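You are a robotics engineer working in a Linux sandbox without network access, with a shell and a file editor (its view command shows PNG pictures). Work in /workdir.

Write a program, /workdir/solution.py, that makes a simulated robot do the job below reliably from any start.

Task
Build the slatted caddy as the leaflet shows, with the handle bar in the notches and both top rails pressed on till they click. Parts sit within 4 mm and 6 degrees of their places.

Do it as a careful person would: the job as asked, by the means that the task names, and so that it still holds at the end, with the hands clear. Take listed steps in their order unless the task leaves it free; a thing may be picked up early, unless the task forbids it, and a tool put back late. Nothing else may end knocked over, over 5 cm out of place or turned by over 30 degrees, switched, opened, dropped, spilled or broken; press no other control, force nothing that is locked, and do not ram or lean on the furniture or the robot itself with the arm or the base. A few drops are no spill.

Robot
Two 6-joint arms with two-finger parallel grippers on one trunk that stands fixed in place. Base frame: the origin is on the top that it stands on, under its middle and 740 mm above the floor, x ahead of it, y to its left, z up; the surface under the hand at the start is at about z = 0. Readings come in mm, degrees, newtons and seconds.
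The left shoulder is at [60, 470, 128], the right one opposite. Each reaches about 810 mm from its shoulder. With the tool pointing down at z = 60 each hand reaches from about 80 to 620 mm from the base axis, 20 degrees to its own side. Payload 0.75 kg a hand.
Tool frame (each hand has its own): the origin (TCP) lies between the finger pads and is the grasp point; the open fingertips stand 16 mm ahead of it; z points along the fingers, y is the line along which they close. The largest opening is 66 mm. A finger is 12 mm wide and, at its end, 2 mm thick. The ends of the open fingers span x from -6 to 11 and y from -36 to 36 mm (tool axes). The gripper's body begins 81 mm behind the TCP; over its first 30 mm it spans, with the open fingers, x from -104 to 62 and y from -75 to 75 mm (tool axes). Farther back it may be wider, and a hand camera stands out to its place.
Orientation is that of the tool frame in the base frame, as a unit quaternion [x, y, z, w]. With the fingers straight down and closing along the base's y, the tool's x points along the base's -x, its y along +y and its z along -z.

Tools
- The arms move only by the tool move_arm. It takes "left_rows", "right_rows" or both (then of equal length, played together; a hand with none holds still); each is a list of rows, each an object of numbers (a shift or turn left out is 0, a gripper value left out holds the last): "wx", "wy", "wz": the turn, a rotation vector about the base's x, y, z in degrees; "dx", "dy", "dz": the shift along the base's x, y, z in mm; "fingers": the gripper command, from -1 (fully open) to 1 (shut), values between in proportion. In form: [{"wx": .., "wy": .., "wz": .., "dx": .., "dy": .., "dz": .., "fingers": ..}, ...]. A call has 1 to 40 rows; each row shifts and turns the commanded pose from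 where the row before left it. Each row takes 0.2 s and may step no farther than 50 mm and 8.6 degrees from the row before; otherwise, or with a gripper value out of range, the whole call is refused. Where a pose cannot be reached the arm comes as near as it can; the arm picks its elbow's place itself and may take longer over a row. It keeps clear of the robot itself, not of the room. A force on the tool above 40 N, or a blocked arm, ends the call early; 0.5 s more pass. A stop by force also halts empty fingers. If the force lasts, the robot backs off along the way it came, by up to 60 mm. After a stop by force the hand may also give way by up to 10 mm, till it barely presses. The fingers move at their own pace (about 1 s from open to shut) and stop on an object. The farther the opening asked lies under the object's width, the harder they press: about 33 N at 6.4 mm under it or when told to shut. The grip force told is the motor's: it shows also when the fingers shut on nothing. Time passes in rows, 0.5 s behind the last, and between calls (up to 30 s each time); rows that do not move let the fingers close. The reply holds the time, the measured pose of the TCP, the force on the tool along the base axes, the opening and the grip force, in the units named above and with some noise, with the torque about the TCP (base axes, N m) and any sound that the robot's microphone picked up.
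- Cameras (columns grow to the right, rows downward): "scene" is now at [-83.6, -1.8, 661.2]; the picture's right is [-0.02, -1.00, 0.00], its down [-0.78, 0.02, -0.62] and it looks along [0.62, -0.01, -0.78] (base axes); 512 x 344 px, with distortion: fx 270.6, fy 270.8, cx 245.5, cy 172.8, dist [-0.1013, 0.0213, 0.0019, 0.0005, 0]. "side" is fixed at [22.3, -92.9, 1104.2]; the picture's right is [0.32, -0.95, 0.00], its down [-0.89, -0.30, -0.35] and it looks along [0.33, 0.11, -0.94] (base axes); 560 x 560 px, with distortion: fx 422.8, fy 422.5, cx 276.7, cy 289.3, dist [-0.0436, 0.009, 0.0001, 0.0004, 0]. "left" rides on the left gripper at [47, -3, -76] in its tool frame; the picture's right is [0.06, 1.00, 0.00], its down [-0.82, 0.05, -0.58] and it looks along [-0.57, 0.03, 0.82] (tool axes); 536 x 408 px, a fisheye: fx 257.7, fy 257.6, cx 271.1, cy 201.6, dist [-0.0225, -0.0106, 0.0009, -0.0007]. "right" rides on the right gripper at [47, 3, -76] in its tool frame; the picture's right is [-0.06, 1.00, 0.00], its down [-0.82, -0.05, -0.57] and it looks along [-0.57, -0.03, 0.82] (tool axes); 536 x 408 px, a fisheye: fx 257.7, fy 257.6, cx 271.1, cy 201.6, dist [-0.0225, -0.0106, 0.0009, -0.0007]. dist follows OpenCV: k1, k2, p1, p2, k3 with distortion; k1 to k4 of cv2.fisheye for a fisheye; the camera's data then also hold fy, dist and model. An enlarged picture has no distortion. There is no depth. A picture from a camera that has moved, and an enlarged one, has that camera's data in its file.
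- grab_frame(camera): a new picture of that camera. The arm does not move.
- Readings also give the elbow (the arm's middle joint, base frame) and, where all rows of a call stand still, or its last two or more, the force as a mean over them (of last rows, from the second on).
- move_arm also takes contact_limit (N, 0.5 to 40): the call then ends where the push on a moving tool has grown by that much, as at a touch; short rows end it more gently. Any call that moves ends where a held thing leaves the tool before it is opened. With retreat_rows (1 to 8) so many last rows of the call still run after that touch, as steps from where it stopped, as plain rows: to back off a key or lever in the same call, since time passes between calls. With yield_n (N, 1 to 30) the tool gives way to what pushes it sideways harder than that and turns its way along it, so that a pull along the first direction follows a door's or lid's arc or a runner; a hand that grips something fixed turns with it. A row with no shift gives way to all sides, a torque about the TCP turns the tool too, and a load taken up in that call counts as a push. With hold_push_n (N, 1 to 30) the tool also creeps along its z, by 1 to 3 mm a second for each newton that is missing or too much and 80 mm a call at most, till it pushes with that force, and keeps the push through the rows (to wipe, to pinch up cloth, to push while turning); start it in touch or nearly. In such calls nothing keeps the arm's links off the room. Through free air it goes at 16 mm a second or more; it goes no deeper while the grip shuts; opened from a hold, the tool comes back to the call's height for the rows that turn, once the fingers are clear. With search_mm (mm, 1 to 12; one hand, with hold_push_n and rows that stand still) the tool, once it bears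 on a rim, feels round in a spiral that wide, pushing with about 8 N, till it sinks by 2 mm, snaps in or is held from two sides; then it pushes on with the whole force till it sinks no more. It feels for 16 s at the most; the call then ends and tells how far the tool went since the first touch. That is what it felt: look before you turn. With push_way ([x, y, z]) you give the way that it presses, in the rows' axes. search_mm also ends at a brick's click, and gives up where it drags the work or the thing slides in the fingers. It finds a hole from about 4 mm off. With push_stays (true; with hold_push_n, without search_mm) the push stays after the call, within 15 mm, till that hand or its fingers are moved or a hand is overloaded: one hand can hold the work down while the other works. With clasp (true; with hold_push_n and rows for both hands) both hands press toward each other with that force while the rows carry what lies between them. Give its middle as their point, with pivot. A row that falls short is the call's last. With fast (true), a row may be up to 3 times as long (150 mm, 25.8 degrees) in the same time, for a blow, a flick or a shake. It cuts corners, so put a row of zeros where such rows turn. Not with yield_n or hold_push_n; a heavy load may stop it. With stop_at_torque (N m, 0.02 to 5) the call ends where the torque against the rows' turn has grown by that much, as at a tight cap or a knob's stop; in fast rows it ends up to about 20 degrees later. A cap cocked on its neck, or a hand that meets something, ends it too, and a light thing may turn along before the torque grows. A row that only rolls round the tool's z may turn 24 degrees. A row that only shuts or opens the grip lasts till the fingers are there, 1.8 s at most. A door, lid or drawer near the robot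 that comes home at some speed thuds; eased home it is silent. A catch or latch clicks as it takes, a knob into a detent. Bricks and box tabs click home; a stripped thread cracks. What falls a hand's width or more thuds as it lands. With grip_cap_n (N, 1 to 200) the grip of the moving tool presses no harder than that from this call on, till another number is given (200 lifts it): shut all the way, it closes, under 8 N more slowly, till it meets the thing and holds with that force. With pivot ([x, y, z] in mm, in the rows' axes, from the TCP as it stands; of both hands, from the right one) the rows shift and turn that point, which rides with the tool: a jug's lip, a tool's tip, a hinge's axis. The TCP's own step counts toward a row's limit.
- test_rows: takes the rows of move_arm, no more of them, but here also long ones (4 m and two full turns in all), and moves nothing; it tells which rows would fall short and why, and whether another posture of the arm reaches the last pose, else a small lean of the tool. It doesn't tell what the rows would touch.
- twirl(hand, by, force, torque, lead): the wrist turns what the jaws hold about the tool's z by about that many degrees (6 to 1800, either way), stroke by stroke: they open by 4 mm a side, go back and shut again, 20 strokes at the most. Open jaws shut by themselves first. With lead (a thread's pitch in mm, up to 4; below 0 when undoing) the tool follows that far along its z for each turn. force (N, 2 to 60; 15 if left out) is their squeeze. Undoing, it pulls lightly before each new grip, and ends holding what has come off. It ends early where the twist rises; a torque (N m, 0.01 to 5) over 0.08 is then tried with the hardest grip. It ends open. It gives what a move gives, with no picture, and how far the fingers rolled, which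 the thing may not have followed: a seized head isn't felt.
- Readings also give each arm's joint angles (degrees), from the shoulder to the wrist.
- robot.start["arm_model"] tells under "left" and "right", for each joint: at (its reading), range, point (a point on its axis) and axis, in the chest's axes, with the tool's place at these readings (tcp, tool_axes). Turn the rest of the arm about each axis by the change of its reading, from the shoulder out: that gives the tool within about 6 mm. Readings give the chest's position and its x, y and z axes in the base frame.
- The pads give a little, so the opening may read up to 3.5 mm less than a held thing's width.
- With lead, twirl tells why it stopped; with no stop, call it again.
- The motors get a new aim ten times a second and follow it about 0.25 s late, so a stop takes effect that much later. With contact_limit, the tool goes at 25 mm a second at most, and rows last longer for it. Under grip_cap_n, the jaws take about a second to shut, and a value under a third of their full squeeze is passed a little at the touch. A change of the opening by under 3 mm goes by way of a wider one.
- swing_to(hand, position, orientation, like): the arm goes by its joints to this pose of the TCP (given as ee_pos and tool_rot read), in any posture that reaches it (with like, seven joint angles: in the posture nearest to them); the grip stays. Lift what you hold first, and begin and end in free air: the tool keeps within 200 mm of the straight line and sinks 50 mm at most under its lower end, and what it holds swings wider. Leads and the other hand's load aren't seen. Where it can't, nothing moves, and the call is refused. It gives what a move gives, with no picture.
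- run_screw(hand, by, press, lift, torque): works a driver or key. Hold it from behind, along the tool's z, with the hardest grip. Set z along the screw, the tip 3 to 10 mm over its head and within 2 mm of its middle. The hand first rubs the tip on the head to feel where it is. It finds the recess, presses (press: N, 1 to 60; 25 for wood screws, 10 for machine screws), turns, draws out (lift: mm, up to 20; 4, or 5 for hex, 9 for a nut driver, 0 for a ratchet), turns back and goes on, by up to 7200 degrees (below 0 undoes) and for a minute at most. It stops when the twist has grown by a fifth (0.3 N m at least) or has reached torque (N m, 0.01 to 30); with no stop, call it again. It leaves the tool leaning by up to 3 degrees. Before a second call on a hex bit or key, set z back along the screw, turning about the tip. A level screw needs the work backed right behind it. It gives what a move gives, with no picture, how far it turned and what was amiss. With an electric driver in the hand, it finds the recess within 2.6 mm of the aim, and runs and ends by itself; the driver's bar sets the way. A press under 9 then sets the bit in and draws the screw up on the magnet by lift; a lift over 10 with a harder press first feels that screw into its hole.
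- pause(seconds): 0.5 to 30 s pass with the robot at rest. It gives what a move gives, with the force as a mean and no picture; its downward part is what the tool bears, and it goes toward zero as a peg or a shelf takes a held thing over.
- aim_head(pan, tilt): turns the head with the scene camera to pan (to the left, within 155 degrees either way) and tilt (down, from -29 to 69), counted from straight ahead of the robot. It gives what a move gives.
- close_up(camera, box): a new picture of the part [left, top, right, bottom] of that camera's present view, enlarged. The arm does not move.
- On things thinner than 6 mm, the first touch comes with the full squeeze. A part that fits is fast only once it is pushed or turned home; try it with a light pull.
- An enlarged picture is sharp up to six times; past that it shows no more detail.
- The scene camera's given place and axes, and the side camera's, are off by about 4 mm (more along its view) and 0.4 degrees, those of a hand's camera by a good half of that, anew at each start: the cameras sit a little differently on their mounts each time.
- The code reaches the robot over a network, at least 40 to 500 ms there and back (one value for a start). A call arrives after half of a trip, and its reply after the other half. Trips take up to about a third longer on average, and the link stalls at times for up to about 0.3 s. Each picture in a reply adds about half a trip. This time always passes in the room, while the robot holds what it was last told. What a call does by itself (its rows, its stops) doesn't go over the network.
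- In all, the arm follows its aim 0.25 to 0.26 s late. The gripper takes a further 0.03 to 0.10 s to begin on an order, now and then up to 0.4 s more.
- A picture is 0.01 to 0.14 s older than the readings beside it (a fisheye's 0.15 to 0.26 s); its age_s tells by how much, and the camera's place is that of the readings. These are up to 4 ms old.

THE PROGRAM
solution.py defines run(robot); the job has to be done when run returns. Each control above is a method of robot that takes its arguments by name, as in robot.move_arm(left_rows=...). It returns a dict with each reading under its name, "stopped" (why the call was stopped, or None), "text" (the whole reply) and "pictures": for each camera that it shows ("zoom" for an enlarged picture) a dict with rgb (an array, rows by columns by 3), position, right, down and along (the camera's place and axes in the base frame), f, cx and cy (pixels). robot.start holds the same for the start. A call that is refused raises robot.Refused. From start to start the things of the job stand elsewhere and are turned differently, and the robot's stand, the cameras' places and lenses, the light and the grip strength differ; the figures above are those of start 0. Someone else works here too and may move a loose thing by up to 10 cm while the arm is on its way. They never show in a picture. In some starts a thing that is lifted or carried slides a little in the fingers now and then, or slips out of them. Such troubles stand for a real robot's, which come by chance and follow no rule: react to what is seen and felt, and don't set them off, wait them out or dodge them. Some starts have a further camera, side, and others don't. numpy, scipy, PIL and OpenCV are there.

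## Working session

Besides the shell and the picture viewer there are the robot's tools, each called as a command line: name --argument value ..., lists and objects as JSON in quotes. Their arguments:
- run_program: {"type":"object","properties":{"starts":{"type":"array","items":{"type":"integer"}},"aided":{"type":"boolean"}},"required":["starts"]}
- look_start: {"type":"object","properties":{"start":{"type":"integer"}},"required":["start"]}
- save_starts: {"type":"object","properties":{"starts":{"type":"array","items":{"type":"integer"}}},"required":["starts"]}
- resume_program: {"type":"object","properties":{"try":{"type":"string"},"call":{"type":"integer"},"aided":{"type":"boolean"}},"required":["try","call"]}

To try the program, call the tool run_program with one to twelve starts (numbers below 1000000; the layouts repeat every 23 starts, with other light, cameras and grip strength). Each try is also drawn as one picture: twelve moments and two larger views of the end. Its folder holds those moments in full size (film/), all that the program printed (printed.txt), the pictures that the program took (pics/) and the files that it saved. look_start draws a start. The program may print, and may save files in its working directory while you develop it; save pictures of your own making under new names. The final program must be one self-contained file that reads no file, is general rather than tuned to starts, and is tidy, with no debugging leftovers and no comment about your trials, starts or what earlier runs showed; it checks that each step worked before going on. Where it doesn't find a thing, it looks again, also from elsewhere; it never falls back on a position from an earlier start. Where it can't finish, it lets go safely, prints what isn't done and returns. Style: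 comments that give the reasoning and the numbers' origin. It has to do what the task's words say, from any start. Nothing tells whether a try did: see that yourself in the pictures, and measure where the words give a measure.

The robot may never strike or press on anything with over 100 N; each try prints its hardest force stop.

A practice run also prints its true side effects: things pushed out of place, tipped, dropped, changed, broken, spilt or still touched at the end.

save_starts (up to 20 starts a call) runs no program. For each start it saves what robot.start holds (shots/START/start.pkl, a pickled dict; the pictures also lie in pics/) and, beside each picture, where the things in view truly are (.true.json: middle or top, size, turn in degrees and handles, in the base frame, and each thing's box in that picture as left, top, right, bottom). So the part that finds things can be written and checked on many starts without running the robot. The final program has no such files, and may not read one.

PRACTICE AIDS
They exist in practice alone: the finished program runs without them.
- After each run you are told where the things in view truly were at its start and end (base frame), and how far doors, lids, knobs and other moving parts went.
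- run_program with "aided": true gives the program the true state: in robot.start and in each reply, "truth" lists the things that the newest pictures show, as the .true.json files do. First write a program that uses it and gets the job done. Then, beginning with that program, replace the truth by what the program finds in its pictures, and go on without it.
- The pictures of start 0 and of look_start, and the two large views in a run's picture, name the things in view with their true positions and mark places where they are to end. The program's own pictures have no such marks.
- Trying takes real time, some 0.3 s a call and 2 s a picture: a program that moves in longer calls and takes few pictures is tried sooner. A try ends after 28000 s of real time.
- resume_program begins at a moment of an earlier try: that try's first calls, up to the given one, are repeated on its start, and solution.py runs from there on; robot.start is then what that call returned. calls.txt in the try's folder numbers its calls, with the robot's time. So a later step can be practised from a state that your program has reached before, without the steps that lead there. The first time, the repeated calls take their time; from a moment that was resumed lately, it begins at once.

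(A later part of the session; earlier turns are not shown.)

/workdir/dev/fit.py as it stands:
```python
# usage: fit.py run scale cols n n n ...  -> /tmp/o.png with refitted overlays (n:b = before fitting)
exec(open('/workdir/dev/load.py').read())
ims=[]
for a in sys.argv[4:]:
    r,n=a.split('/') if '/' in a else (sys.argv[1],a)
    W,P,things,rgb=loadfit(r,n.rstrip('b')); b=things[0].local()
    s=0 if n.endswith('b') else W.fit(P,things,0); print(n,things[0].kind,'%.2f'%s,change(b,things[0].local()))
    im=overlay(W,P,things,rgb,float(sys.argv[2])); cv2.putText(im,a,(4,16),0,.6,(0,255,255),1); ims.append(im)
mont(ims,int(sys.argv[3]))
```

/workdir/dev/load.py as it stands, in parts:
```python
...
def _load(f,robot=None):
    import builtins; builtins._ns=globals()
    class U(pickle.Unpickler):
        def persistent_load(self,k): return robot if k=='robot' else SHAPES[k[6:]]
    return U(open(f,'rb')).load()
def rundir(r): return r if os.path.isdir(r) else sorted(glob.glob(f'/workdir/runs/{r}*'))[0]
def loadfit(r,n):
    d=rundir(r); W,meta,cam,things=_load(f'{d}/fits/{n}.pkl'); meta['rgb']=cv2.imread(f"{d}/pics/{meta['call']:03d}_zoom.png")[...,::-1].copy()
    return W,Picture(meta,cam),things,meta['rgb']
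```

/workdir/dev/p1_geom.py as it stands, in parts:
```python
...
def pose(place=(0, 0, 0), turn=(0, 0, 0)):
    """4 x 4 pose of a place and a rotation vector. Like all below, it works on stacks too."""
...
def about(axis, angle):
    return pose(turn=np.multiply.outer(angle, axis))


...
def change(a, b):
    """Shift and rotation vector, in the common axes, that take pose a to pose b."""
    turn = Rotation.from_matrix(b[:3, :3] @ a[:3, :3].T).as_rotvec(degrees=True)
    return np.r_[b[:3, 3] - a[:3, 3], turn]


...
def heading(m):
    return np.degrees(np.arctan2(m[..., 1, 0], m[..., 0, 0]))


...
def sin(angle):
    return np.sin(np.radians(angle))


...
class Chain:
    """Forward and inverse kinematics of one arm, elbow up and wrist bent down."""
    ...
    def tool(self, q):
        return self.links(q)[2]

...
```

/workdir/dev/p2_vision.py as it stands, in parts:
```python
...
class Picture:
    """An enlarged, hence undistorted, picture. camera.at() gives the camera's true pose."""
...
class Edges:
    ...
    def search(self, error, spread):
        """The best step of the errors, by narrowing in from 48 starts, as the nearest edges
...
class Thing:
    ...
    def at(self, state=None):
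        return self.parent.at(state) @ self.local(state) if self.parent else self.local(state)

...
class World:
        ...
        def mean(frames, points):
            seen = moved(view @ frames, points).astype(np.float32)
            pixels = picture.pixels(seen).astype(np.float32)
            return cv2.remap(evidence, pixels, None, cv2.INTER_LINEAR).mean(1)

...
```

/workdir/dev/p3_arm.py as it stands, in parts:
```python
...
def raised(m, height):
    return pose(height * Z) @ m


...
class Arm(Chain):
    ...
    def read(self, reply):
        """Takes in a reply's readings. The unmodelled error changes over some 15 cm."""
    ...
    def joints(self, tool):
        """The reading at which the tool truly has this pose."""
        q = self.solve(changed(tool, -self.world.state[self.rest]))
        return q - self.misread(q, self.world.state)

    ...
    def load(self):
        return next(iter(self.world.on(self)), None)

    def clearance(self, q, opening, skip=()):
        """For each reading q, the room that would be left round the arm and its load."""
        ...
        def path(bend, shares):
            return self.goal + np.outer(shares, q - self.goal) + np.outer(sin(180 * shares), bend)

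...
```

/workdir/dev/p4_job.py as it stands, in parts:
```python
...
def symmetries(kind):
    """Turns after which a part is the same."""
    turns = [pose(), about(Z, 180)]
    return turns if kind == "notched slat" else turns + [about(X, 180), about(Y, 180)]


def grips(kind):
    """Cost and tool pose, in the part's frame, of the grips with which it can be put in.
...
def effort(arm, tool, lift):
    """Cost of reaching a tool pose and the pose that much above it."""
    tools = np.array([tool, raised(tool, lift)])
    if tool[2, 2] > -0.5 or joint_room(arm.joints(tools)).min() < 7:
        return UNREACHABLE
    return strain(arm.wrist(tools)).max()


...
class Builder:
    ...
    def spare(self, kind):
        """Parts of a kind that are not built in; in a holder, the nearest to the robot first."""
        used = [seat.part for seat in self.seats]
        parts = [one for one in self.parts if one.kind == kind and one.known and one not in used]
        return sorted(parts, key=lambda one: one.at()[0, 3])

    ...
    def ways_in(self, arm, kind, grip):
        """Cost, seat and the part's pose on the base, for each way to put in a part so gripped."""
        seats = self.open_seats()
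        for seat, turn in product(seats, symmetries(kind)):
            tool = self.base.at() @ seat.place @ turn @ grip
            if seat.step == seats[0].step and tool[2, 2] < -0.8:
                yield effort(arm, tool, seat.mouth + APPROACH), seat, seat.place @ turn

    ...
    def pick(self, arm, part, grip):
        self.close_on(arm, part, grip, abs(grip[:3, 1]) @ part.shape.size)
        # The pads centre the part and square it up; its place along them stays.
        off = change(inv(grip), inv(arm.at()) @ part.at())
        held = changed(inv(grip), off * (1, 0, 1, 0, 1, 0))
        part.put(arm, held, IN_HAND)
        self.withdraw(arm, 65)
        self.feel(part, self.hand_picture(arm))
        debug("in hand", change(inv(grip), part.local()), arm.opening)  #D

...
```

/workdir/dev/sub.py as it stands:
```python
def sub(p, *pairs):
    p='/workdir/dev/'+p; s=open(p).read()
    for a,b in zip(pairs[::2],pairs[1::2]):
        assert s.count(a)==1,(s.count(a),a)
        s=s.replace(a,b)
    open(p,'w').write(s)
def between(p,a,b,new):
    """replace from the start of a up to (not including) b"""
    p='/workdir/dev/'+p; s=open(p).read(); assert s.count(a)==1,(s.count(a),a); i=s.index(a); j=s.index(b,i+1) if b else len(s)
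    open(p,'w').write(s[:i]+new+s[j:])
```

View /workdir/runs/017_start24/film.png

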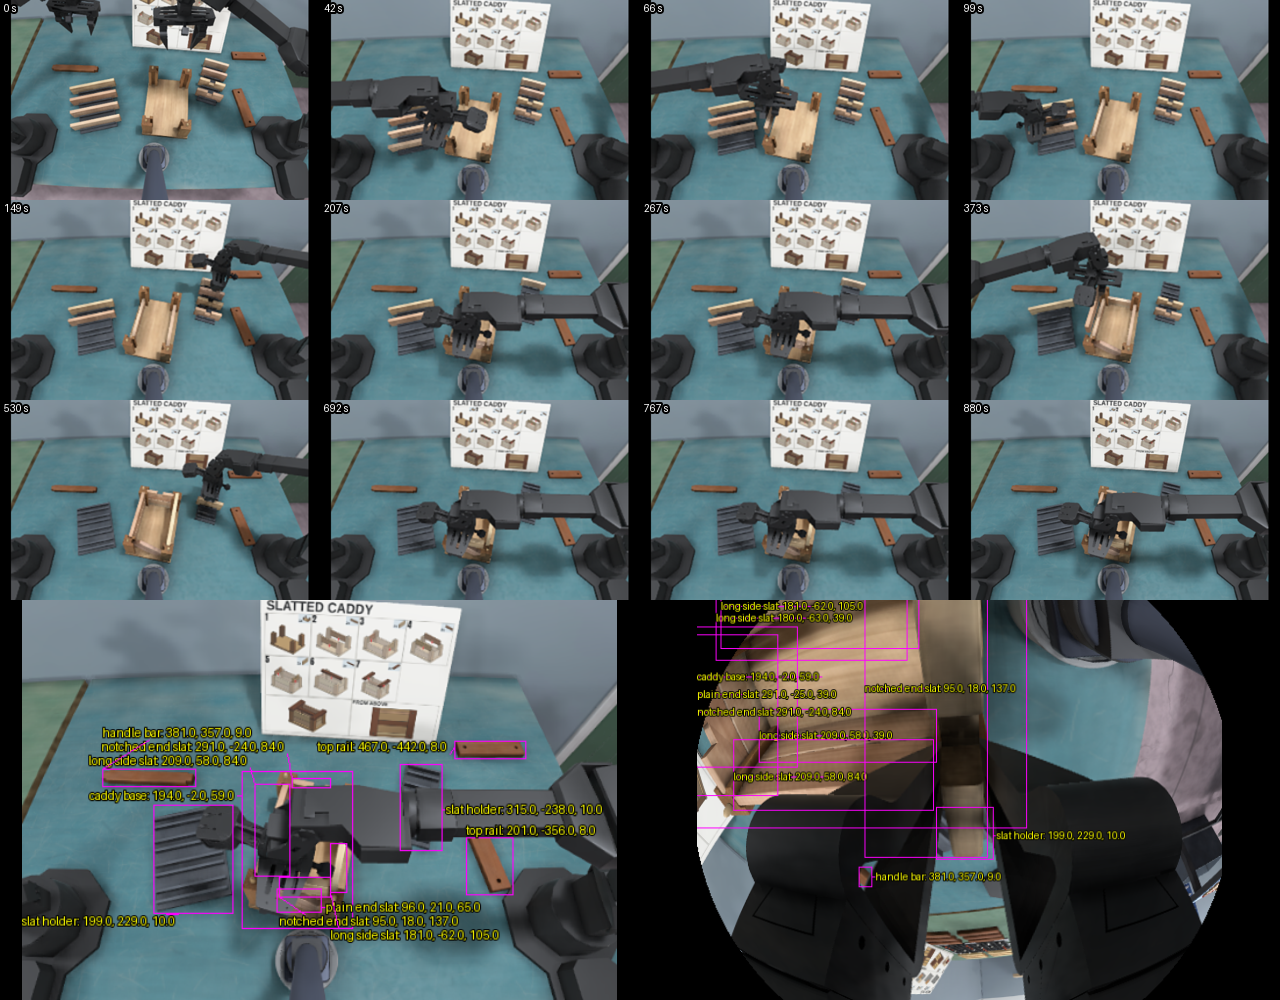

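```bash
cd /workdir && sed -n '/^\[98 /,/^\[124 /p' runs/017_start24/dbg.txt | grep '   fit' | cut -c1-100
```

```text
[100 157s]    fit66 right end slatx1 1.00 d=0.6/0.4
[102 163s]    fit67 right basex3 1.00 d=1.4/0.4
[102 163s]    fit68 right end slatx1 0.96 d=1.7/1.9
[103 163s]    fit69 scene basex3 0.97 d=0.1/0.0
[103 163s]    fit70 scene end slatx1 0.87 d=0.6/0.3
[105 166s]    fit71 right basex3 1.00 d=1.1/0.0
[105 166s]    fit72 right end slatx1 1.00 d=1.9/2.4
[106 166s]    fit73 scene basex3 0.99 d=0.4/0.0
[106 166s]    fit74 scene end slatx1 0.86 d=0.6/0.6
[112 174s]    fit75 right basex3 1.00 d=0.6/0.1
[112 174s]    fit76 right end slatx1 1.00 d=2.7/1.2
[113 174s]    fit77 scene basex3 0.97 d=0.1/0.0
[113 174s]    fit78 scene end slatx1 0.96 d=0.4/0.5
[116 178s]    fit79 right basex3 1.00 d=0.2/0.1
[116 178s]    fit80 right end slatx1 1.00 d=0.2/0.1
[117 178s]    fit81 scene basex3 0.98 d=0.3/0.0
[117 178s]    fit82 scene end slatx1 0.96 d=0.8/0.8
[123 187s]    fit83 right basex3 1.00 d=0.3/0.1
[123 187s]    fit84 right end slatx1 0.98 d=2.2/0.4
[124 187s]    fit85 scene basex3 0.97 d=0.1/0.0
```

```bash
cd /workdir && python dev/fit.py 017_start24 1.0 3 66 68 70 72 76 78 && ls runs/017_start24/pics | sed -n 1,3p
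```

```text
[ WARN:0@0.445] global loadsave.cpp:275 findDecoder imread_('/workdir/runs/017_start24/pics/100_zoom.png'): can't open/read file: check file path/integrity
Traceback (most recent call last):
  File "/workdir/dev/fit.py", line 6, in <module>
    W,P,things,rgb=loadfit(r,n.rstrip('b')); b=things[0].local()
                   ~~~~~~~^^^^^^^^^^^^^^^^^
  File "<string>", line 36, in loadfit
TypeError: 'NoneType' object is not subscriptable
```

View /tmp/o.png

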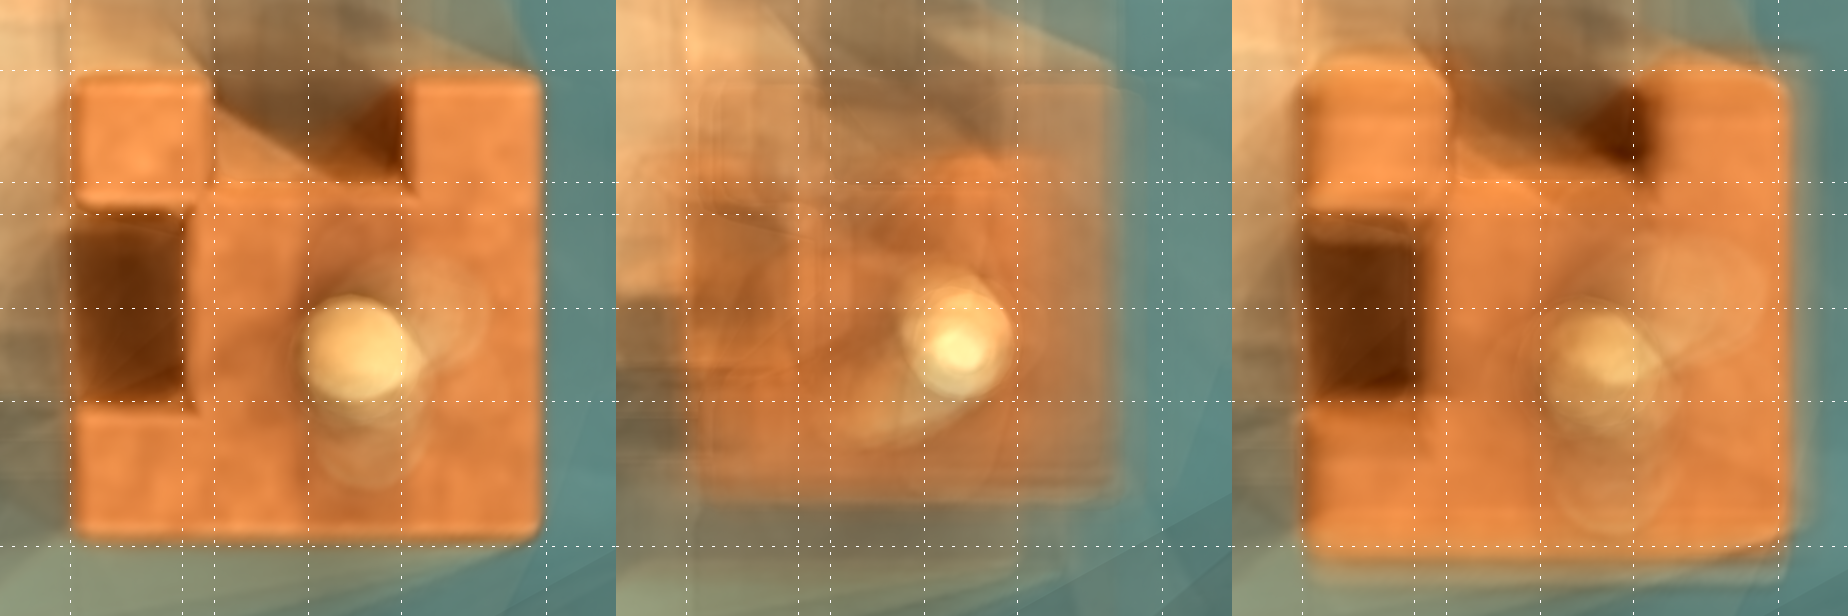

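```bash
cd /workdir && ls runs/017_start24/pics | tr '\n' ' ' | cut -c1-900; ls runs/017_start24/pics | wc -l; grep -c close_up runs/017_start24/calls.txt; ls runs/014_start13/pics | tr '\n' ' ' | cut -c1-300
```

```text
000_left.json 000_left.png 000_right.json 000_right.png 000_scene.json 000_scene.png 000_side.json 000_side.png 005_zoom.json 005_zoom.png 006_zoom.json 006_zoom.png 007_zoom.json 007_zoom.png 008_zoom.json 008_zoom.png 009_zoom.json 009_zoom.png 011_zoom.json 011_zoom.png 012_zoom.json 012_zoom.png 013_zoom.json 013_zoom.png 019_zoom.json 019_zoom.png 022_zoom.json 022_zoom.png 025_zoom.json 025_zoom.png 030_zoom.json 030_zoom.png 034_zoom.json 034_zoom.png 040_zoom.json 040_zoom.png 042_zoom.json 042_zoom.png 051_zoom.json 051_zoom.png 053_zoom.json 053_zoom.png 054_zoom.json 054_zoom.png 057_zoom.json 057_zoom.png 058_zoom.json 058_zoom.png 064_zoom.json 064_zoom.png 065_zoom.json 065_zoom.png 071_zoom.json 071_zoom.png 072_zoom.json 072_zoom.png 079_zoom.json 079_zoom.png 081_zoom.json 081_zoom.png 086_zoom.json 086_zoom.png 089_zoom.json 089_zoom.png 090_zoom.json 090_zoom.png 092_z
500
246
175_zoom.json 175_zoom.png 179_zoom.json 179_zoom.png 181_zoom.json 181_zoom.png 188_zoom.json 188_zoom.png 191_zoom.json 191_zoom.png 192_zoom.json 192_zoom.png 200_zoom.json 200_zoom.png 201_zoom.json 201_zoom.png 209_zoom.json 209_zoom.png 216_zoom.json 216_zoom.png 219_zoom.json 219_zoom.png 220
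```

```bash
cd /workdir && python - <<'E'
exec(open('/workdir/dev/sub.py').read())
between('load.py','def loadfit(',None,'''def picfile(d,call):
    calls=[int(l.split()[0]) for l in open(d+'/calls.txt') if 'close_up' in l]; files=sorted(glob.glob(d+'/pics/*_zoom.png'),key=lambda f:int(os.path.basename(f).split('_')[0]))
    return files[calls.index(call)-len(calls)]
def loadfit(r,n):
    d=rundir(r); W,meta,cam,things=_load(f'{d}/fits/{n}.pkl'); meta['rgb']=cv2.imread(picfile(d,meta['call']))[...,::-1].copy()
    return W,Picture(meta,cam),things,meta['rgb']
''')
E
python dev/fit.py 017_start24 1.0 3 66 68 70 72 76 78
```

```text
66 end slat 1.00 [ 0.29 -0.01 -0.21 -0.02  0.38  0.08]
68 end slat 0.96 [ 0.41  0.09 -1.39  0.02  1.93  0.2 ]
70 end slat 0.87 [-0.27  0.01  0.31  0.06 -0.37 -0.  ]
72 end slat 1.00 [ 0.31  0.09 -1.78  0.07  2.39  0.28]
76 end slat 1.00 [ 0.42  0.13 -2.58  0.05  1.13  0.24]
78 end slat 0.96 [ 0.07  0.03  0.24 -0.12 -0.41  0.01]
```

View /tmp/o.png

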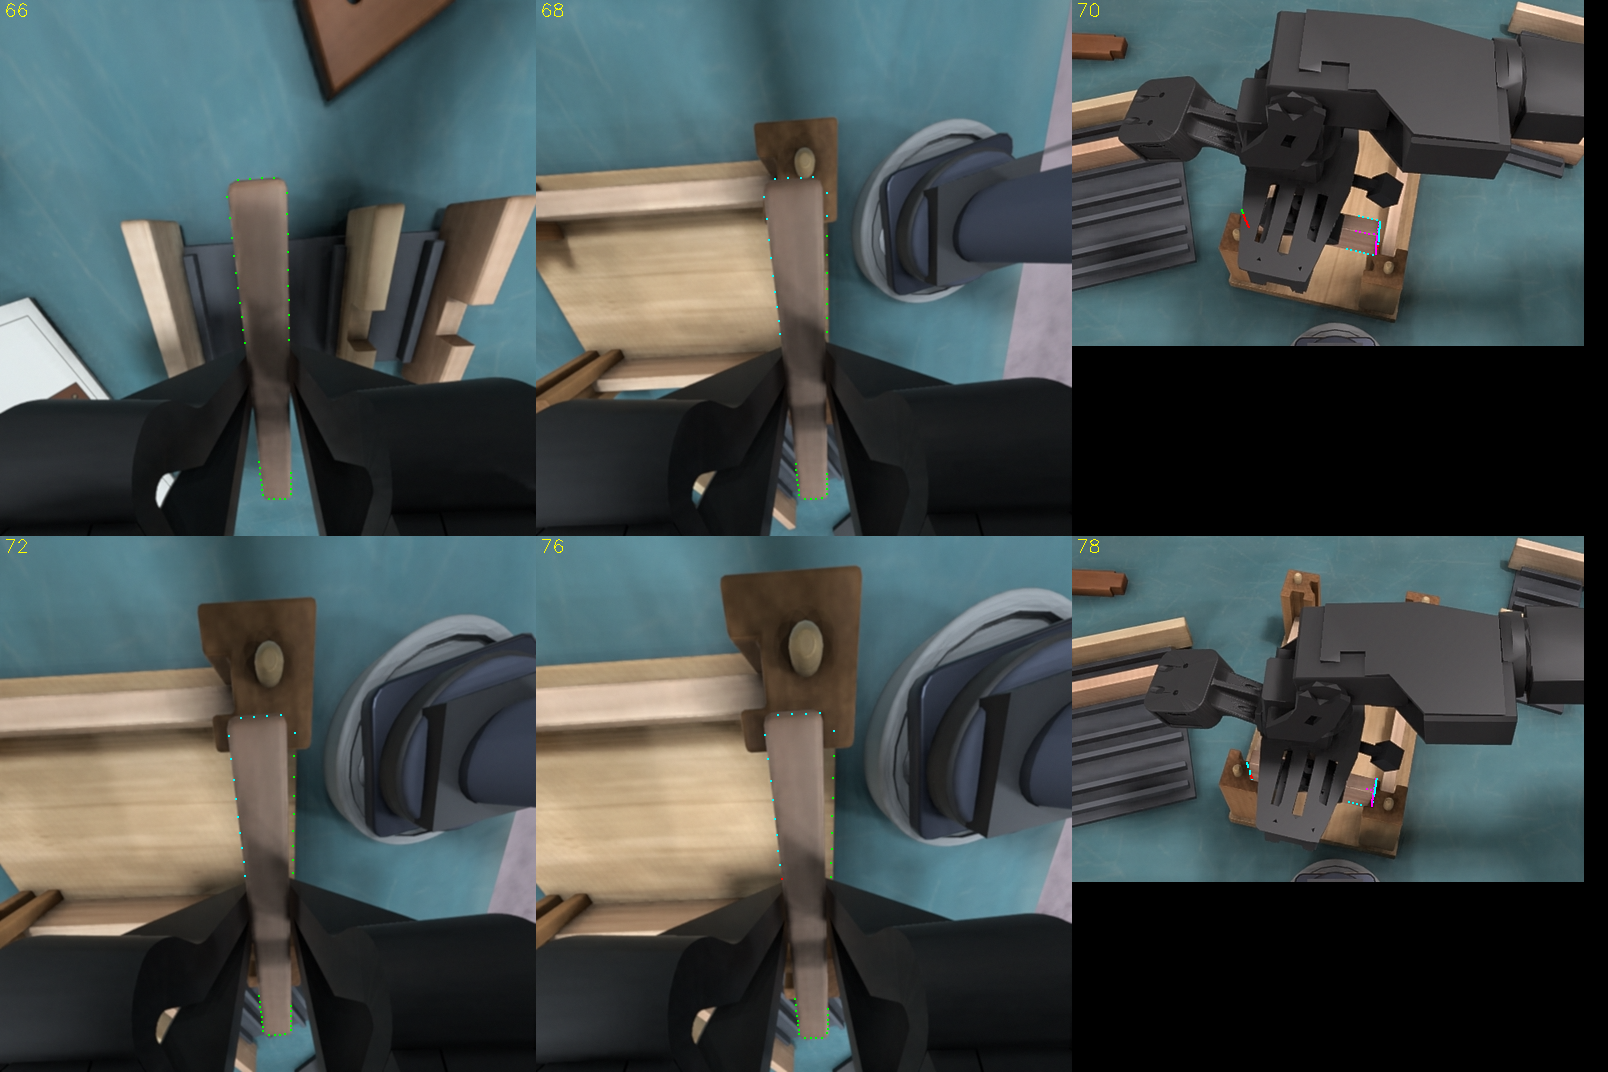

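```bash
cd /workdir && cat > dev/ent.py <<'E'
# entry statistics: hover (after settle) -> pushed -> entered
import re,sys,glob
for d in sorted(sum([glob.glob('/workdir/runs/'+a+'*') for a in sys.argv[1:]],[])):
    print(d.split('/')[-1]); L=[l for l in open(d+'/dbg.txt')]
    for l in L:
        v=[[float(x) for x in g.split()] for g in re.findall(r'\[([-\d. e+]+)\]',l[l.index(']'):])] if ']' in l else []
        if 'PLAN' in l: kind=' '.join(l.split()[3:6])
        if ' above ' in l: mouth=float(l.split()[-1])
        if ' hover ' in l: h=v[1]
        if ' pushed ' in l: p=v[0]; f=v[1]
        if 'entered?' in l:
            e=v[0]; print(f"{l.split()[0]:5} {kind:18} hov {h[0]:4.1f} {h[1]:4.1f} {h[2]-mouth:4.1f} p{h[4]:4.1f} y{h[5]:4.1f} | push {p[0]:4.1f} {p[1]:4.1f} {p[2]-mouth:5.1f} y{p[5]:4.1f} F{f[2]:4.1f} | ent {e[0]:4.1f} {e[1]:4.1f} {e[2]-mouth:5.1f} p{e[4]:4.1f} inhand z{v[1][2]:4.1f} p{v[1][4]:4.1f}")
        if re.search('TROUBLE|slide|left \[.*\] \[.*\]$|pressed|heard',l) and 'PLAN' not in l: print('   ',l.strip()[:130])
E
python dev/ent.py 017_start26 017_start34
```

```text
017_start26
    [12 6s] slide [-84. -12.   0.   0.   0.  75.] left [100.  62.  75.] 8
    [23 43s] left [-208.1  -77.5   -0.    -0.     0.    75. ] [-0.9 -0.   1.3]
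    [25 46s] left [-134.6  -72.3    0.1    0.2    0.    52.7] [ 1.8 -4.  -1.5]
    [27 50s] left [-64.1 -50.9   0.4   0.1   0.   28.4] [-0.2  1.6 -1.9]
    [29 54s] left [-8.2 -8.6 -0.1  0.  -0.1  4.1] [ 0.5  2.3 -2.9]
    [31 56s] left [ 0.5 -0.4  0.2 -0.   0.  -0.1] [ 0.3  2.7 -2.9]
[58   long slat left     hov  0.4 -0.4  4.5 p 0.2 y-0.1 | push  0.7 -0.1  -7.3 y-0.2 F 0.7 | ent  0.6 -0.3  -7.3 p-0.3 inhand z-0.0 p-0.4
[90   long slat left     hov -0.5 -1.4  3.7 p-0.4 y-0.5 | push  1.6 -1.4  -4.2 y-0.5 F 2.6 | ent  1.3 -1.5  -2.7 p-2.0 inhand z-2.6 p-0.2
[101  long slat left     hov  1.0  0.4  5.5 p 0.1 y 0.4 | push  0.4  0.4  -8.4 y 0.3 F-0.3 | ent -0.2  0.2  -8.2 p 1.4 inhand z-1.2 p 0.7
[128  end slat right     hov  0.1 -0.0  7.0 p 0.3 y-0.1 | push -0.1  0.1  -9.6 y 0.2 F 1.0 | ent  0.3 -0.0  -9.7 p 0.2 inhand z-1.1 p 0.2
[157  end slat right     hov -0.2 -0.5  3.8 p-0.1 y 0.1 | push -1.9 -0.7  -3.4 y-0.0 F 7.1 | ent -1.9 -0.7  -3.4 p 0.4 inhand z 0.2 p-0.5
[168  end slat right     hov  0.8  0.0  7.5 p 0.4 y-0.0 | push  0.0  0.1  -8.5 y 0.3 F 0.7 | ent -0.1 -0.0  -8.5 p 0.6 inhand z 0.1 p-1.1
[200  long slat left     hov -0.5  0.3  6.2 p-0.2 y-0.2 | push  1.2 -0.2 -10.7 y-0.3 F 0.7 | ent  0.8 -0.2 -10.7 p-0.2 inhand z 0.3 p-0.1
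[229  long slat left     hov  1.0 -1.1  2.9 p 0.3 y 0.3 | push -0.7  0.2  -3.7 y 0.1 F 0.4 | ent -1.0  0.4  -2.5 p-0.1 inhand z-1.5 p 0.7
[240  long slat left     hov -0.0 -0.8  5.3 p-0.3 y 0.2 | push  0.2 -0.4  -7.9 y-0.4 F 0.5 | ent  0.5 -0.2  -6.4 p-1.5 inhand z-2.0 p 1.1
[267  notched slat right hov  0.4 -0.3  5.0 p-0.0 y 0.2 | push -0.5 -0.2  -6.3 y 0.2 F 1.2 | ent -0.3 -0.3  -6.2 p 0.3 inhand z 1.0 p 2.5
[296  notched slat right hov  0.1  0.0  2.2 p 0.4 y-0.2 | push -1.0 -0.9  -1.9 y-0.0 F 4.7 | ent -1.1 -1.3  -1.9 p 0.6 inhand z 0.0 p 0.4
[305  notched slat right hov -0.4  0.1  4.6 p 0.0 y-0.1 | push -1.2 -0.6  -4.9 y-0.2 F 1.8 | ent -1.2 -0.3  -4.9 p 0.5 inhand z-0.3 p 0.3
[338  handle bar left    hov  0.2  0.0  4.3 p 0.3 y-0.2 | push -1.4  0.7  -3.4 y-0.4 F 1.9 | ent -1.3  0.6  -3.2 p 0.7 inhand z-0.9 p 0.2
[347  handle bar left    hov -0.3 -0.0  6.6 p 0.2 y-0.1 | push -1.0 -1.3  -6.4 y-0.0 F 1.4 | ent -1.1 -1.1  -5.8 p 2.1 inhand z-1.8 p-1.1
[355  handle bar left    hov -0.4 -0.2  6.6 p 0.7 y-0.3 | push -2.5 -0.3  -5.5 y-0.1 F 1.9 | ent -2.6 -0.2  -5.1 p 1.7 inhand z-2.6 p-2.0
[363  handle bar left    hov -0.2 -0.3  5.7 p 0.3 y 0.1 | push -1.7 -0.8  -7.2 y 0.1 F 0.4 | ent -1.6 -0.5  -7.2 p 0.7 inhand z-3.2 p-2.4
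[395  top rail right     hov -1.0 -0.2  4.6 p 0.2 y-0.1 | push -1.0 -0.5  -4.3 y 0.3 F 3.8 | ent -0.7 -0.3  -4.1 p 0.8 inhand z 0.2 p-0.2
[406  top rail right     hov  0.6  0.6  5.7 p-0.2 y 0.0 | push -0.3  0.1  -7.5 y 0.3 F 0.7 | ent -0.1  0.1  -7.7 p 0.1 inhand z 0.4 p-0.1
    [408 658s] TEXT move_arm ['heard: snap']
    [408 658s] pressed [-0.4  0.3  0.7 -0.1  0.5  0. ] [-4.5 -6.2 15.9]
[437  top rail right     hov  0.1  0.5  2.9 p-0.3 y 0.1 | push  1.2  1.0  -2.2 y 0.2 F 9.7 | ent  0.9  1.1  -2.4 p-0.4 inhand z 0.1 p 0.2
[448  top rail right     hov -0.4  0.4  2.2 p 0.3 y 0.2 | push  0.3  0.4  -5.0 y 0.4 F 3.1 | ent  0.4  0.4  -4.4 p-1.3 inhand z-0.4 p-1.0
[461  top rail right     hov  0.0 -0.0  4.4 p 0.3 y 0.2 | push  0.2 -0.0  -6.5 y 0.3 F 0.3 | ent  0.5 -0.0  -6.5 p 0.2 inhand z-0.5 p-1.0
    [462 727s] TEXT move_arm ['heard: snap']
    [465 732s] pressed [ 0.2 -0.2  0.7  1.  -0.7  0.2] [-0.2 -2.4 16.1]
017_start34
    [17 25s] slide [-168.    12.     0.     0.     0.    -7.5] left [-100.   62.   75.] 8
    [27 50s] left [-156.3   23.8    0.     0.     0.    -7.6] [-0.1  0.   2.8]
    [29 53s] left [-93.5  10.7   0.3   0.1  -0.   -4.5] [ 3.6 -4.   0.6]
    [31 57s] left [-22.5   2.9   0.4   0.1  -0.   -1.4] [ 2.9 -3.5  0.7]
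    [33 59s] left [-1.8 -0.2  0.4  0.   0.  -0.1] [ 2.7 -4.   1.4]
[57   long slat left     hov  0.5  0.3  3.2 p-0.1 y 0.0 | push -0.1  0.0  -5.9 y-0.2 F 0.9 | ent  0.0  0.2  -5.6 p 0.1 inhand z-1.2 p-0.4
[83   long slat left     hov -0.0 -0.0  7.2 p 0.1 y 0.3 | push -0.0  0.4  -7.9 y 0.2 F 0.5 | ent  0.1  0.5  -8.1 p 0.2 inhand z-0.8 p-0.8
[114  end slat right     hov  0.0  0.4  5.9 p 0.0 y 0.2 | push -0.4  0.0  -7.5 y 0.3 F 0.9 | ent -0.1  0.0  -7.6 p-0.1 inhand z-0.1 p 0.0
[140  end slat right     hov -0.6 -0.3  6.6 p 0.0 y-0.3 | push -0.3 -0.5  -7.7 y-0.1 F 0.7 | ent -0.2 -0.4  -7.5 p-0.0 inhand z 0.1 p-0.1
[170  long slat left     hov  0.1 -0.6  3.3 p-0.4 y 0.1 | push -0.2 -0.2  -7.0 y 0.0 F 0.8 | ent -0.1 -0.2  -7.5 p-1.5 inhand z-1.7 p-0.5
[198  long slat left     hov  0.4  0.0  3.9 p-0.5 y-0.3 | push -0.1  0.5  -6.5 y-0.8 F 1.4 | ent -0.4  0.3  -7.5 p 0.5 inhand z 0.0 p 0.0
[227  notched slat right hov  0.2 -0.6  3.8 p-0.2 y-0.3 | push -0.3 -0.1  -5.5 y 0.2 F 3.5 | ent -0.5  0.0  -4.6 p 1.4 inhand z-1.4 p-0.8
[255  notched slat right hov  0.4 -0.5  6.0 p 0.0 y-0.2 | push -0.2 -0.5  -7.5 y-0.1 F 0.6 | ent -0.0 -0.5  -7.6 p-0.5 inhand z-0.2 p 0.6
[284  handle bar left    hov  0.1  0.1  3.8 p-0.1 y 0.1 | push  0.1  0.9  -6.7 y 0.0 F 1.9 | ent -0.1  0.8  -6.3 p 1.2 inhand z 0.4 p-1.2
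[313  top rail right     hov  0.4  0.1  3.0 p-0.1 y-0.1 | push -0.9  1.0  -2.9 y-0.1 F 5.6 | ent -1.0  1.1  -3.2 p-0.0 inhand z 0.3 p 0.7
    [315 599s] TEXT move_arm ['heard: snap']
    [318 604s] pressed [-1.2  0.7  0.5  0.5  1.4  0.2] [-1.8 -5.2 16.1]
    [327 610s] TROUBLE no hand can take the top rail to its place
    [337 622s] TROUBLE no hand can take the top rail to its place
    [344 622s] TROUBLE no hand can take the top rail to its place
    [351 622s] TROUBLE no hand can take the top rail to its place/workdir/dev/ent.py:13: SyntaxWarning: invalid escape sequence '\['
  if re.search('TROUBLE|slide|left \[.*\] \[.*\]$|pressed|heard',l) and 'PLAN' not in l: print('   ',l.strip()[:130])
```

```bash
cd /workdir && cat > /tmp/mv.py <<'E'
exec(open('/workdir/dev/load.py').read())
np.set_printoptions(precision=2,suppress=True,linewidth=200,sign=' ',floatmode='fixed')
from collections import defaultdict
rows=[]
for d in sorted(sum([glob.glob('/workdir/runs/'+a+'*') for a in sys.argv[1:]],[])):
    for r in map(json.loads,open(d+'/mv.txt')):
        for k in ('q0','aim0','want','q','aim','f'): r[k]=np.array(r[k])
        r['run']=d[-2:]+r['side'][0]; rows.append(r)
ok=[r for r in rows if not r['stop'] and abs(r['f'][2])<2.5]
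for fn in 'travel','go','settle','shift':
    E=[]
    for r in ok:
        if r['fn']==fn:
            c=Chain(r['side']); Rz=about(Z,-c.sense*r['q'][0])[:3,:3]; f=pose((0,0,35)); ch=change(c.tool(r['want'])@f,c.tool(r['q'])@f)
            E.append(np.r_[r['q']-r['want'],Rz@ch[:3],ch[5]])
    E=np.array(E); print(fn,len(E),'\n mean',E.mean(0),'\n std ',E.std(0))
for j in range(6):
    for sg in (1,-1):
        X=[r for r in ok if sg*(r['q'][j]-r['q0'][j])>(.5 if j else .3) and r['fn'] in('go','settle','shift','withdraw')]
        q=np.array([r['q'] for r in X]); y=np.array([(r['aim']-r['q'])[j] for r in X])
        A=np.c_[np.ones(len(q)),sin(q[:,1]+11)-.5,sin(q[:,1]+q[:,2])-1]; co=np.linalg.lstsq(A[:,:2+(j in(1,2))],y,rcond=None)[0]
        res=y-A[:,:len(co)]@co; by=defaultdict(list)
        for r,e in zip(X,res): by[r['run']].append(e)
        print(j,sg,len(X),co,'res %.2f'%res.std(),{k:round(float(np.mean(v)),2) for k,v in sorted(by.items())})
E
python /tmp/mv.py 017
```

```text
travel 89 
 mean [-0.02  0.01 -0.00 -0.04  0.04  0.05  0.04  0.05  0.17  0.04] 
 std  [ 0.24  0.37  0.57  0.20  0.42  0.33  1.53  1.27  2.52  0.32]
go 114 
 mean [ 0.03 -0.03 -0.09  0.01  0.01 -0.01  0.42 -0.05  0.64 -0.01] 
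 std  [ 0.12  0.21  0.28  0.17  0.21  0.29  1.09  0.85  1.13  0.25]
settle 170 
 mean [-0.00  0.03  0.02  0.01  0.00  0.01 -0.17 -0.01 -0.32 -0.01] 
 std  [ 0.06  0.12  0.22  0.17  0.24  0.26  0.89  0.59  0.82  0.23]
shift 29 
 mean [-0.03 -0.18 -0.07 -0.00  0.02 -0.18  0.39  0.02  1.92 -0.04] 
 std  [ 0.06  0.15  0.36  0.13  0.29  0.16  0.91  0.60  1.43  0.22]
0 1 17 [ 0.21  0.12] res 0.11 {'24l': -0.02, '24r': -0.23, '26l': 0.05, '26r': 0.03, '34l': -0.01, '34r': 0.01}
0 -1 20 [-0.31 -0.23] res 0.13 {'24l': 0.06, '24r': -0.06, '26l': -0.03, '26r': -0.08, '34l': 0.06, '34r': 0.06}
1 1 92 [-0.36 -0.51  0.03] res 0.18 {'24l': 0.01, '24r': 0.03, '26l': 0.02, '26r': -0.02, '34l': -0.04, '34r': 0.01}
1 -1 72 [-1.53 -0.97 -0.35] res 0.39 {'24l': 0.22, '24r': -0.17, '26l': -0.1, '26r': 0.1, '34l': 0.04, '34r': 0.04}
2 1 139 [-0.31  0.09 -1.06] res 0.45 {'24l': -0.16, '24r': 0.48, '26l': -0.13, '26r': -0.16, '34l': 0.0, '34r': 0.02}
2 -1 76 [-1.17  0.71 -3.92] res 0.60 {'24l': 0.13, '24r': 0.44, '26l': -0.09, '26r': -0.14, '34l': -0.3, '34r': -0.09}
3 1 37 [ 0.06 -0.08] res 0.15 {'24l': -0.03, '24r': 0.04, '26l': 0.07, '26r': -0.06, '34l': 0.0, '34r': -0.11}
3 -1 24 [ 0.11  0.03] res 0.17 {'24l': 0.11, '24r': 0.07, '26l': 0.06, '26r': -0.05, '34l': -0.14, '34r': -0.04}
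4 1 94 [-0.06 -0.47] res 0.56 {'24l': -0.08, '24r': -0.41, '26l': 0.13, '26r': 0.13, '34l': 0.27, '34r': 0.1}
4 -1 149 [-0.09 -0.18] res 0.48 {'24l': 0.17, '24r': -0.53, '26l': 0.07, '26r': 0.14, '34l': 0.13, '34r': 0.02}
5 1 49 [-0.39 -0.19] res 0.27 {'24l': 0.02, '24r': -0.06, '26l': 0.17, '26r': -0.06, '34l': 0.17, '34r': -0.12}
5 -1 66 [-0.15  0.16] res 0.26 {'24l': -0.09, '24r': -0.01, '26l': 0.11, '26r': -0.02, '34l': 0.14, '34r': -0.19}
```

```bash
cd /workdir && tail -12 runs/017_start34/dbg.txt | cut -c1-330; cat > /tmp/p.py <<'E'
exec(open('/workdir/dev/load.py').read())
class R:
    def test_rows(s,**k): return {'text':'ok'}
b=_load('/workdir/runs/017_start34/ck351.pkl',R())
part=b.spare('top rail'); print([(p.at()[:3,3],heading(p.at())) for p in part]); part=part[0]
for arm in b.arms:
  for (cost,grip),turn in product(list(grips(part.kind)),symmetries(part.kind)):
    e=effort(arm,part.at()@turn@grip,55)
    if e<100:
        for more,seat,place in b.ways_in(arm,part.kind,turn@grip):
            if more<100:
                g=turn@grip
                cl=lambda tool: arm.clearance(arm.joints(np.array([raised(tool,h) for h in (60,30,12,0)])),52,[part,*b.arms])
                print(arm.side,grip[:3,3],grip[0,2].round(2),round(cost+e+more,1),cl(part.at()@g),cl(b.base.at()@place@g))
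E
python /tmp/p.py
```

```text
[338 622s]    fit230 scene basex11 0.98 d=0.0/0.0
[339 622s]    fit231 scene top railx1 1.00 d=0.2/0.0
[340 622s] survey [('leaflet', [520.0, 108.0, 0.0], 0), ('base', [189.0, 8.0, 0.0], -7), ('long holder', [179.0, 203.0, -0.0], 81), ('end holder', [290.0, -156.0, -0.0], -90), ('top rail', [374.0, -297.0, 7.0], 174)] lost []
[340 622s] checkpoint
[344 622s] TROUBLE no hand can take the top rail to its place
[344 622s] checkpoint
[345 622s]    fit232 scene basex11 0.98 d=0.0/0.0
[346 622s]    fit233 scene top railx1 1.00 d=0.1/0.0
[347 622s] survey [('leaflet', [520.0, 108.0, 0.0], 0), ('base', [189.0, 8.0, 0.0], -7), ('long holder', [179.0, 203.0, -0.0], 81), ('end holder', [290.0, -156.0, -0.0], -90), ('top rail', [374.0, -297.0, 7.0], 173)] lost []
[347 622s] checkpoint
[351 622s] TROUBLE no hand can take the top rail to its place
[351 622s] checkpoint
[(array([ 374.31, -296.66,    7.39]), np.float64(173.49811894055912))]
right [ 0.   0.  11.5] 0.0 0.0 [30.   30.   17.89  5.89] [20.79  1.26 -3.07 -3.08]
right [ 0.   0.  11.5] 0.0 0.0 [30.   30.   17.88  5.88] [20.79  1.26 -3.07 -3.08]
right [ 0.    0.   12.81] -0.21 1.0 [30.   30.   17.48  5.48] [19.73 -4.05 -4.94 -5.5 ]
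right [ 0.    0.   12.81] -0.21 1.0 [30.   30.   17.47  5.47] [19.73 -4.05 -4.94 -5.5 ]
right [ 0.    0.   12.81] 0.21 3.6 [30.   30.   18.51  6.51] [21.9   5.79 -1.08 -1.08]
right [ 0.    0.   12.81] 0.21 3.6 [30.   30.   18.51  6.51] [21.9   5.79 -1.08 -1.08]
right [ 0.    0.   13.37] -0.41 4.0 [30.   30.   17.08  5.08] [16.91 -6.62 -6.62 -6.62]
right [ 0.    0.   13.37] -0.41 4.0 [30.   30.   17.07  5.07] [16.91 -6.62 -6.62 -6.62]
right [20.   0.  11.5] 0.0 0.5 [30.  30.  17.9  5.9] [18.5   0.98 -5.36 -5.37]
right [20.   0.  11.5] 0.0 0.5 [30.   30.   17.87  5.87] [18.5   0.98 -5.36 -5.37]
right [20.    0.   12.81] -0.21 1.5 [30.   30.   17.49  5.49] [18.02 -3.49 -4.77 -5.33]
right [20.    0.   12.81] -0.21 1.5 [30.   30.   17.46  5.46] [18.02 -3.49 -4.77 -5.33]
right [20.    0.   12.81] 0.21 2.3 [30.   30.   18.52  6.52] [19.62  1.84 -3.38 -3.38]
right [20.    0.   12.81] 0.21 2.3 [30.  30.  18.5  6.5] [19.62  1.84 -3.38 -3.38]
right [20.    0.   13.37] -0.41 4.5 [30.   30.   17.09  5.09] [18.03 -4.14 -6.61 -6.61]
right [20.    0.   13.37] -0.41 4.5 [30.   30.   17.06  5.06] [18.03 -4.14 -6.61 -6.61]
right [38.   0.  11.5] 0.0 1.0 [30.  30.  17.9  5.9] [17.94  0.98 -4.9  -4.92]
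right [38.   0.  11.5] 0.0 1.0 [30.   30.   17.86  5.86] [17.94  0.98 -4.9  -4.92]
right [38.    0.   12.81] -0.21 2.0 [30.   30.   17.49  5.49] [18.34  0.54 -6.84 -6.84]
right [38.    0.   12.81] -0.21 2.0 [30.   30.   17.45  5.45] [18.34  0.54 -6.84 -6.84]
right [38.    0.   12.81] 0.21 2.1 [30.   30.   18.53  6.53] [18.29  0.08 -5.44 -5.44]
right [38.    0.   12.81] 0.21 2.1 [30.   30.   18.49  6.49] [18.29  0.08 -5.44 -5.44]
right [38.    0.   13.37] -0.41 5.0 [30.  30.  17.1  5.1] [18.19  4.81 -6.38 -6.38]
right [38.    0.   13.37] -0.41 5.0 [30.   30.   17.05  5.05] [18.19  4.81 -6.38 -6.38]
```

```bash
cd /workdir; ls; wc -l dev/*.py
```

```text
dev
pics
runs
shots
solution.py
start0
tools
    5 dev/build.py
   13 dev/ent.py
   78 dev/exp_common.py
    9 dev/fit.py
   40 dev/load.py
  267 dev/p1_geom.py
  299 dev/p2_vision.py
  263 dev/p3_arm.py
  562 dev/p4_job.py
   10 dev/sub.py
  165 dev/vis0.py
   59 dev/wrap.py
 1770 total
```

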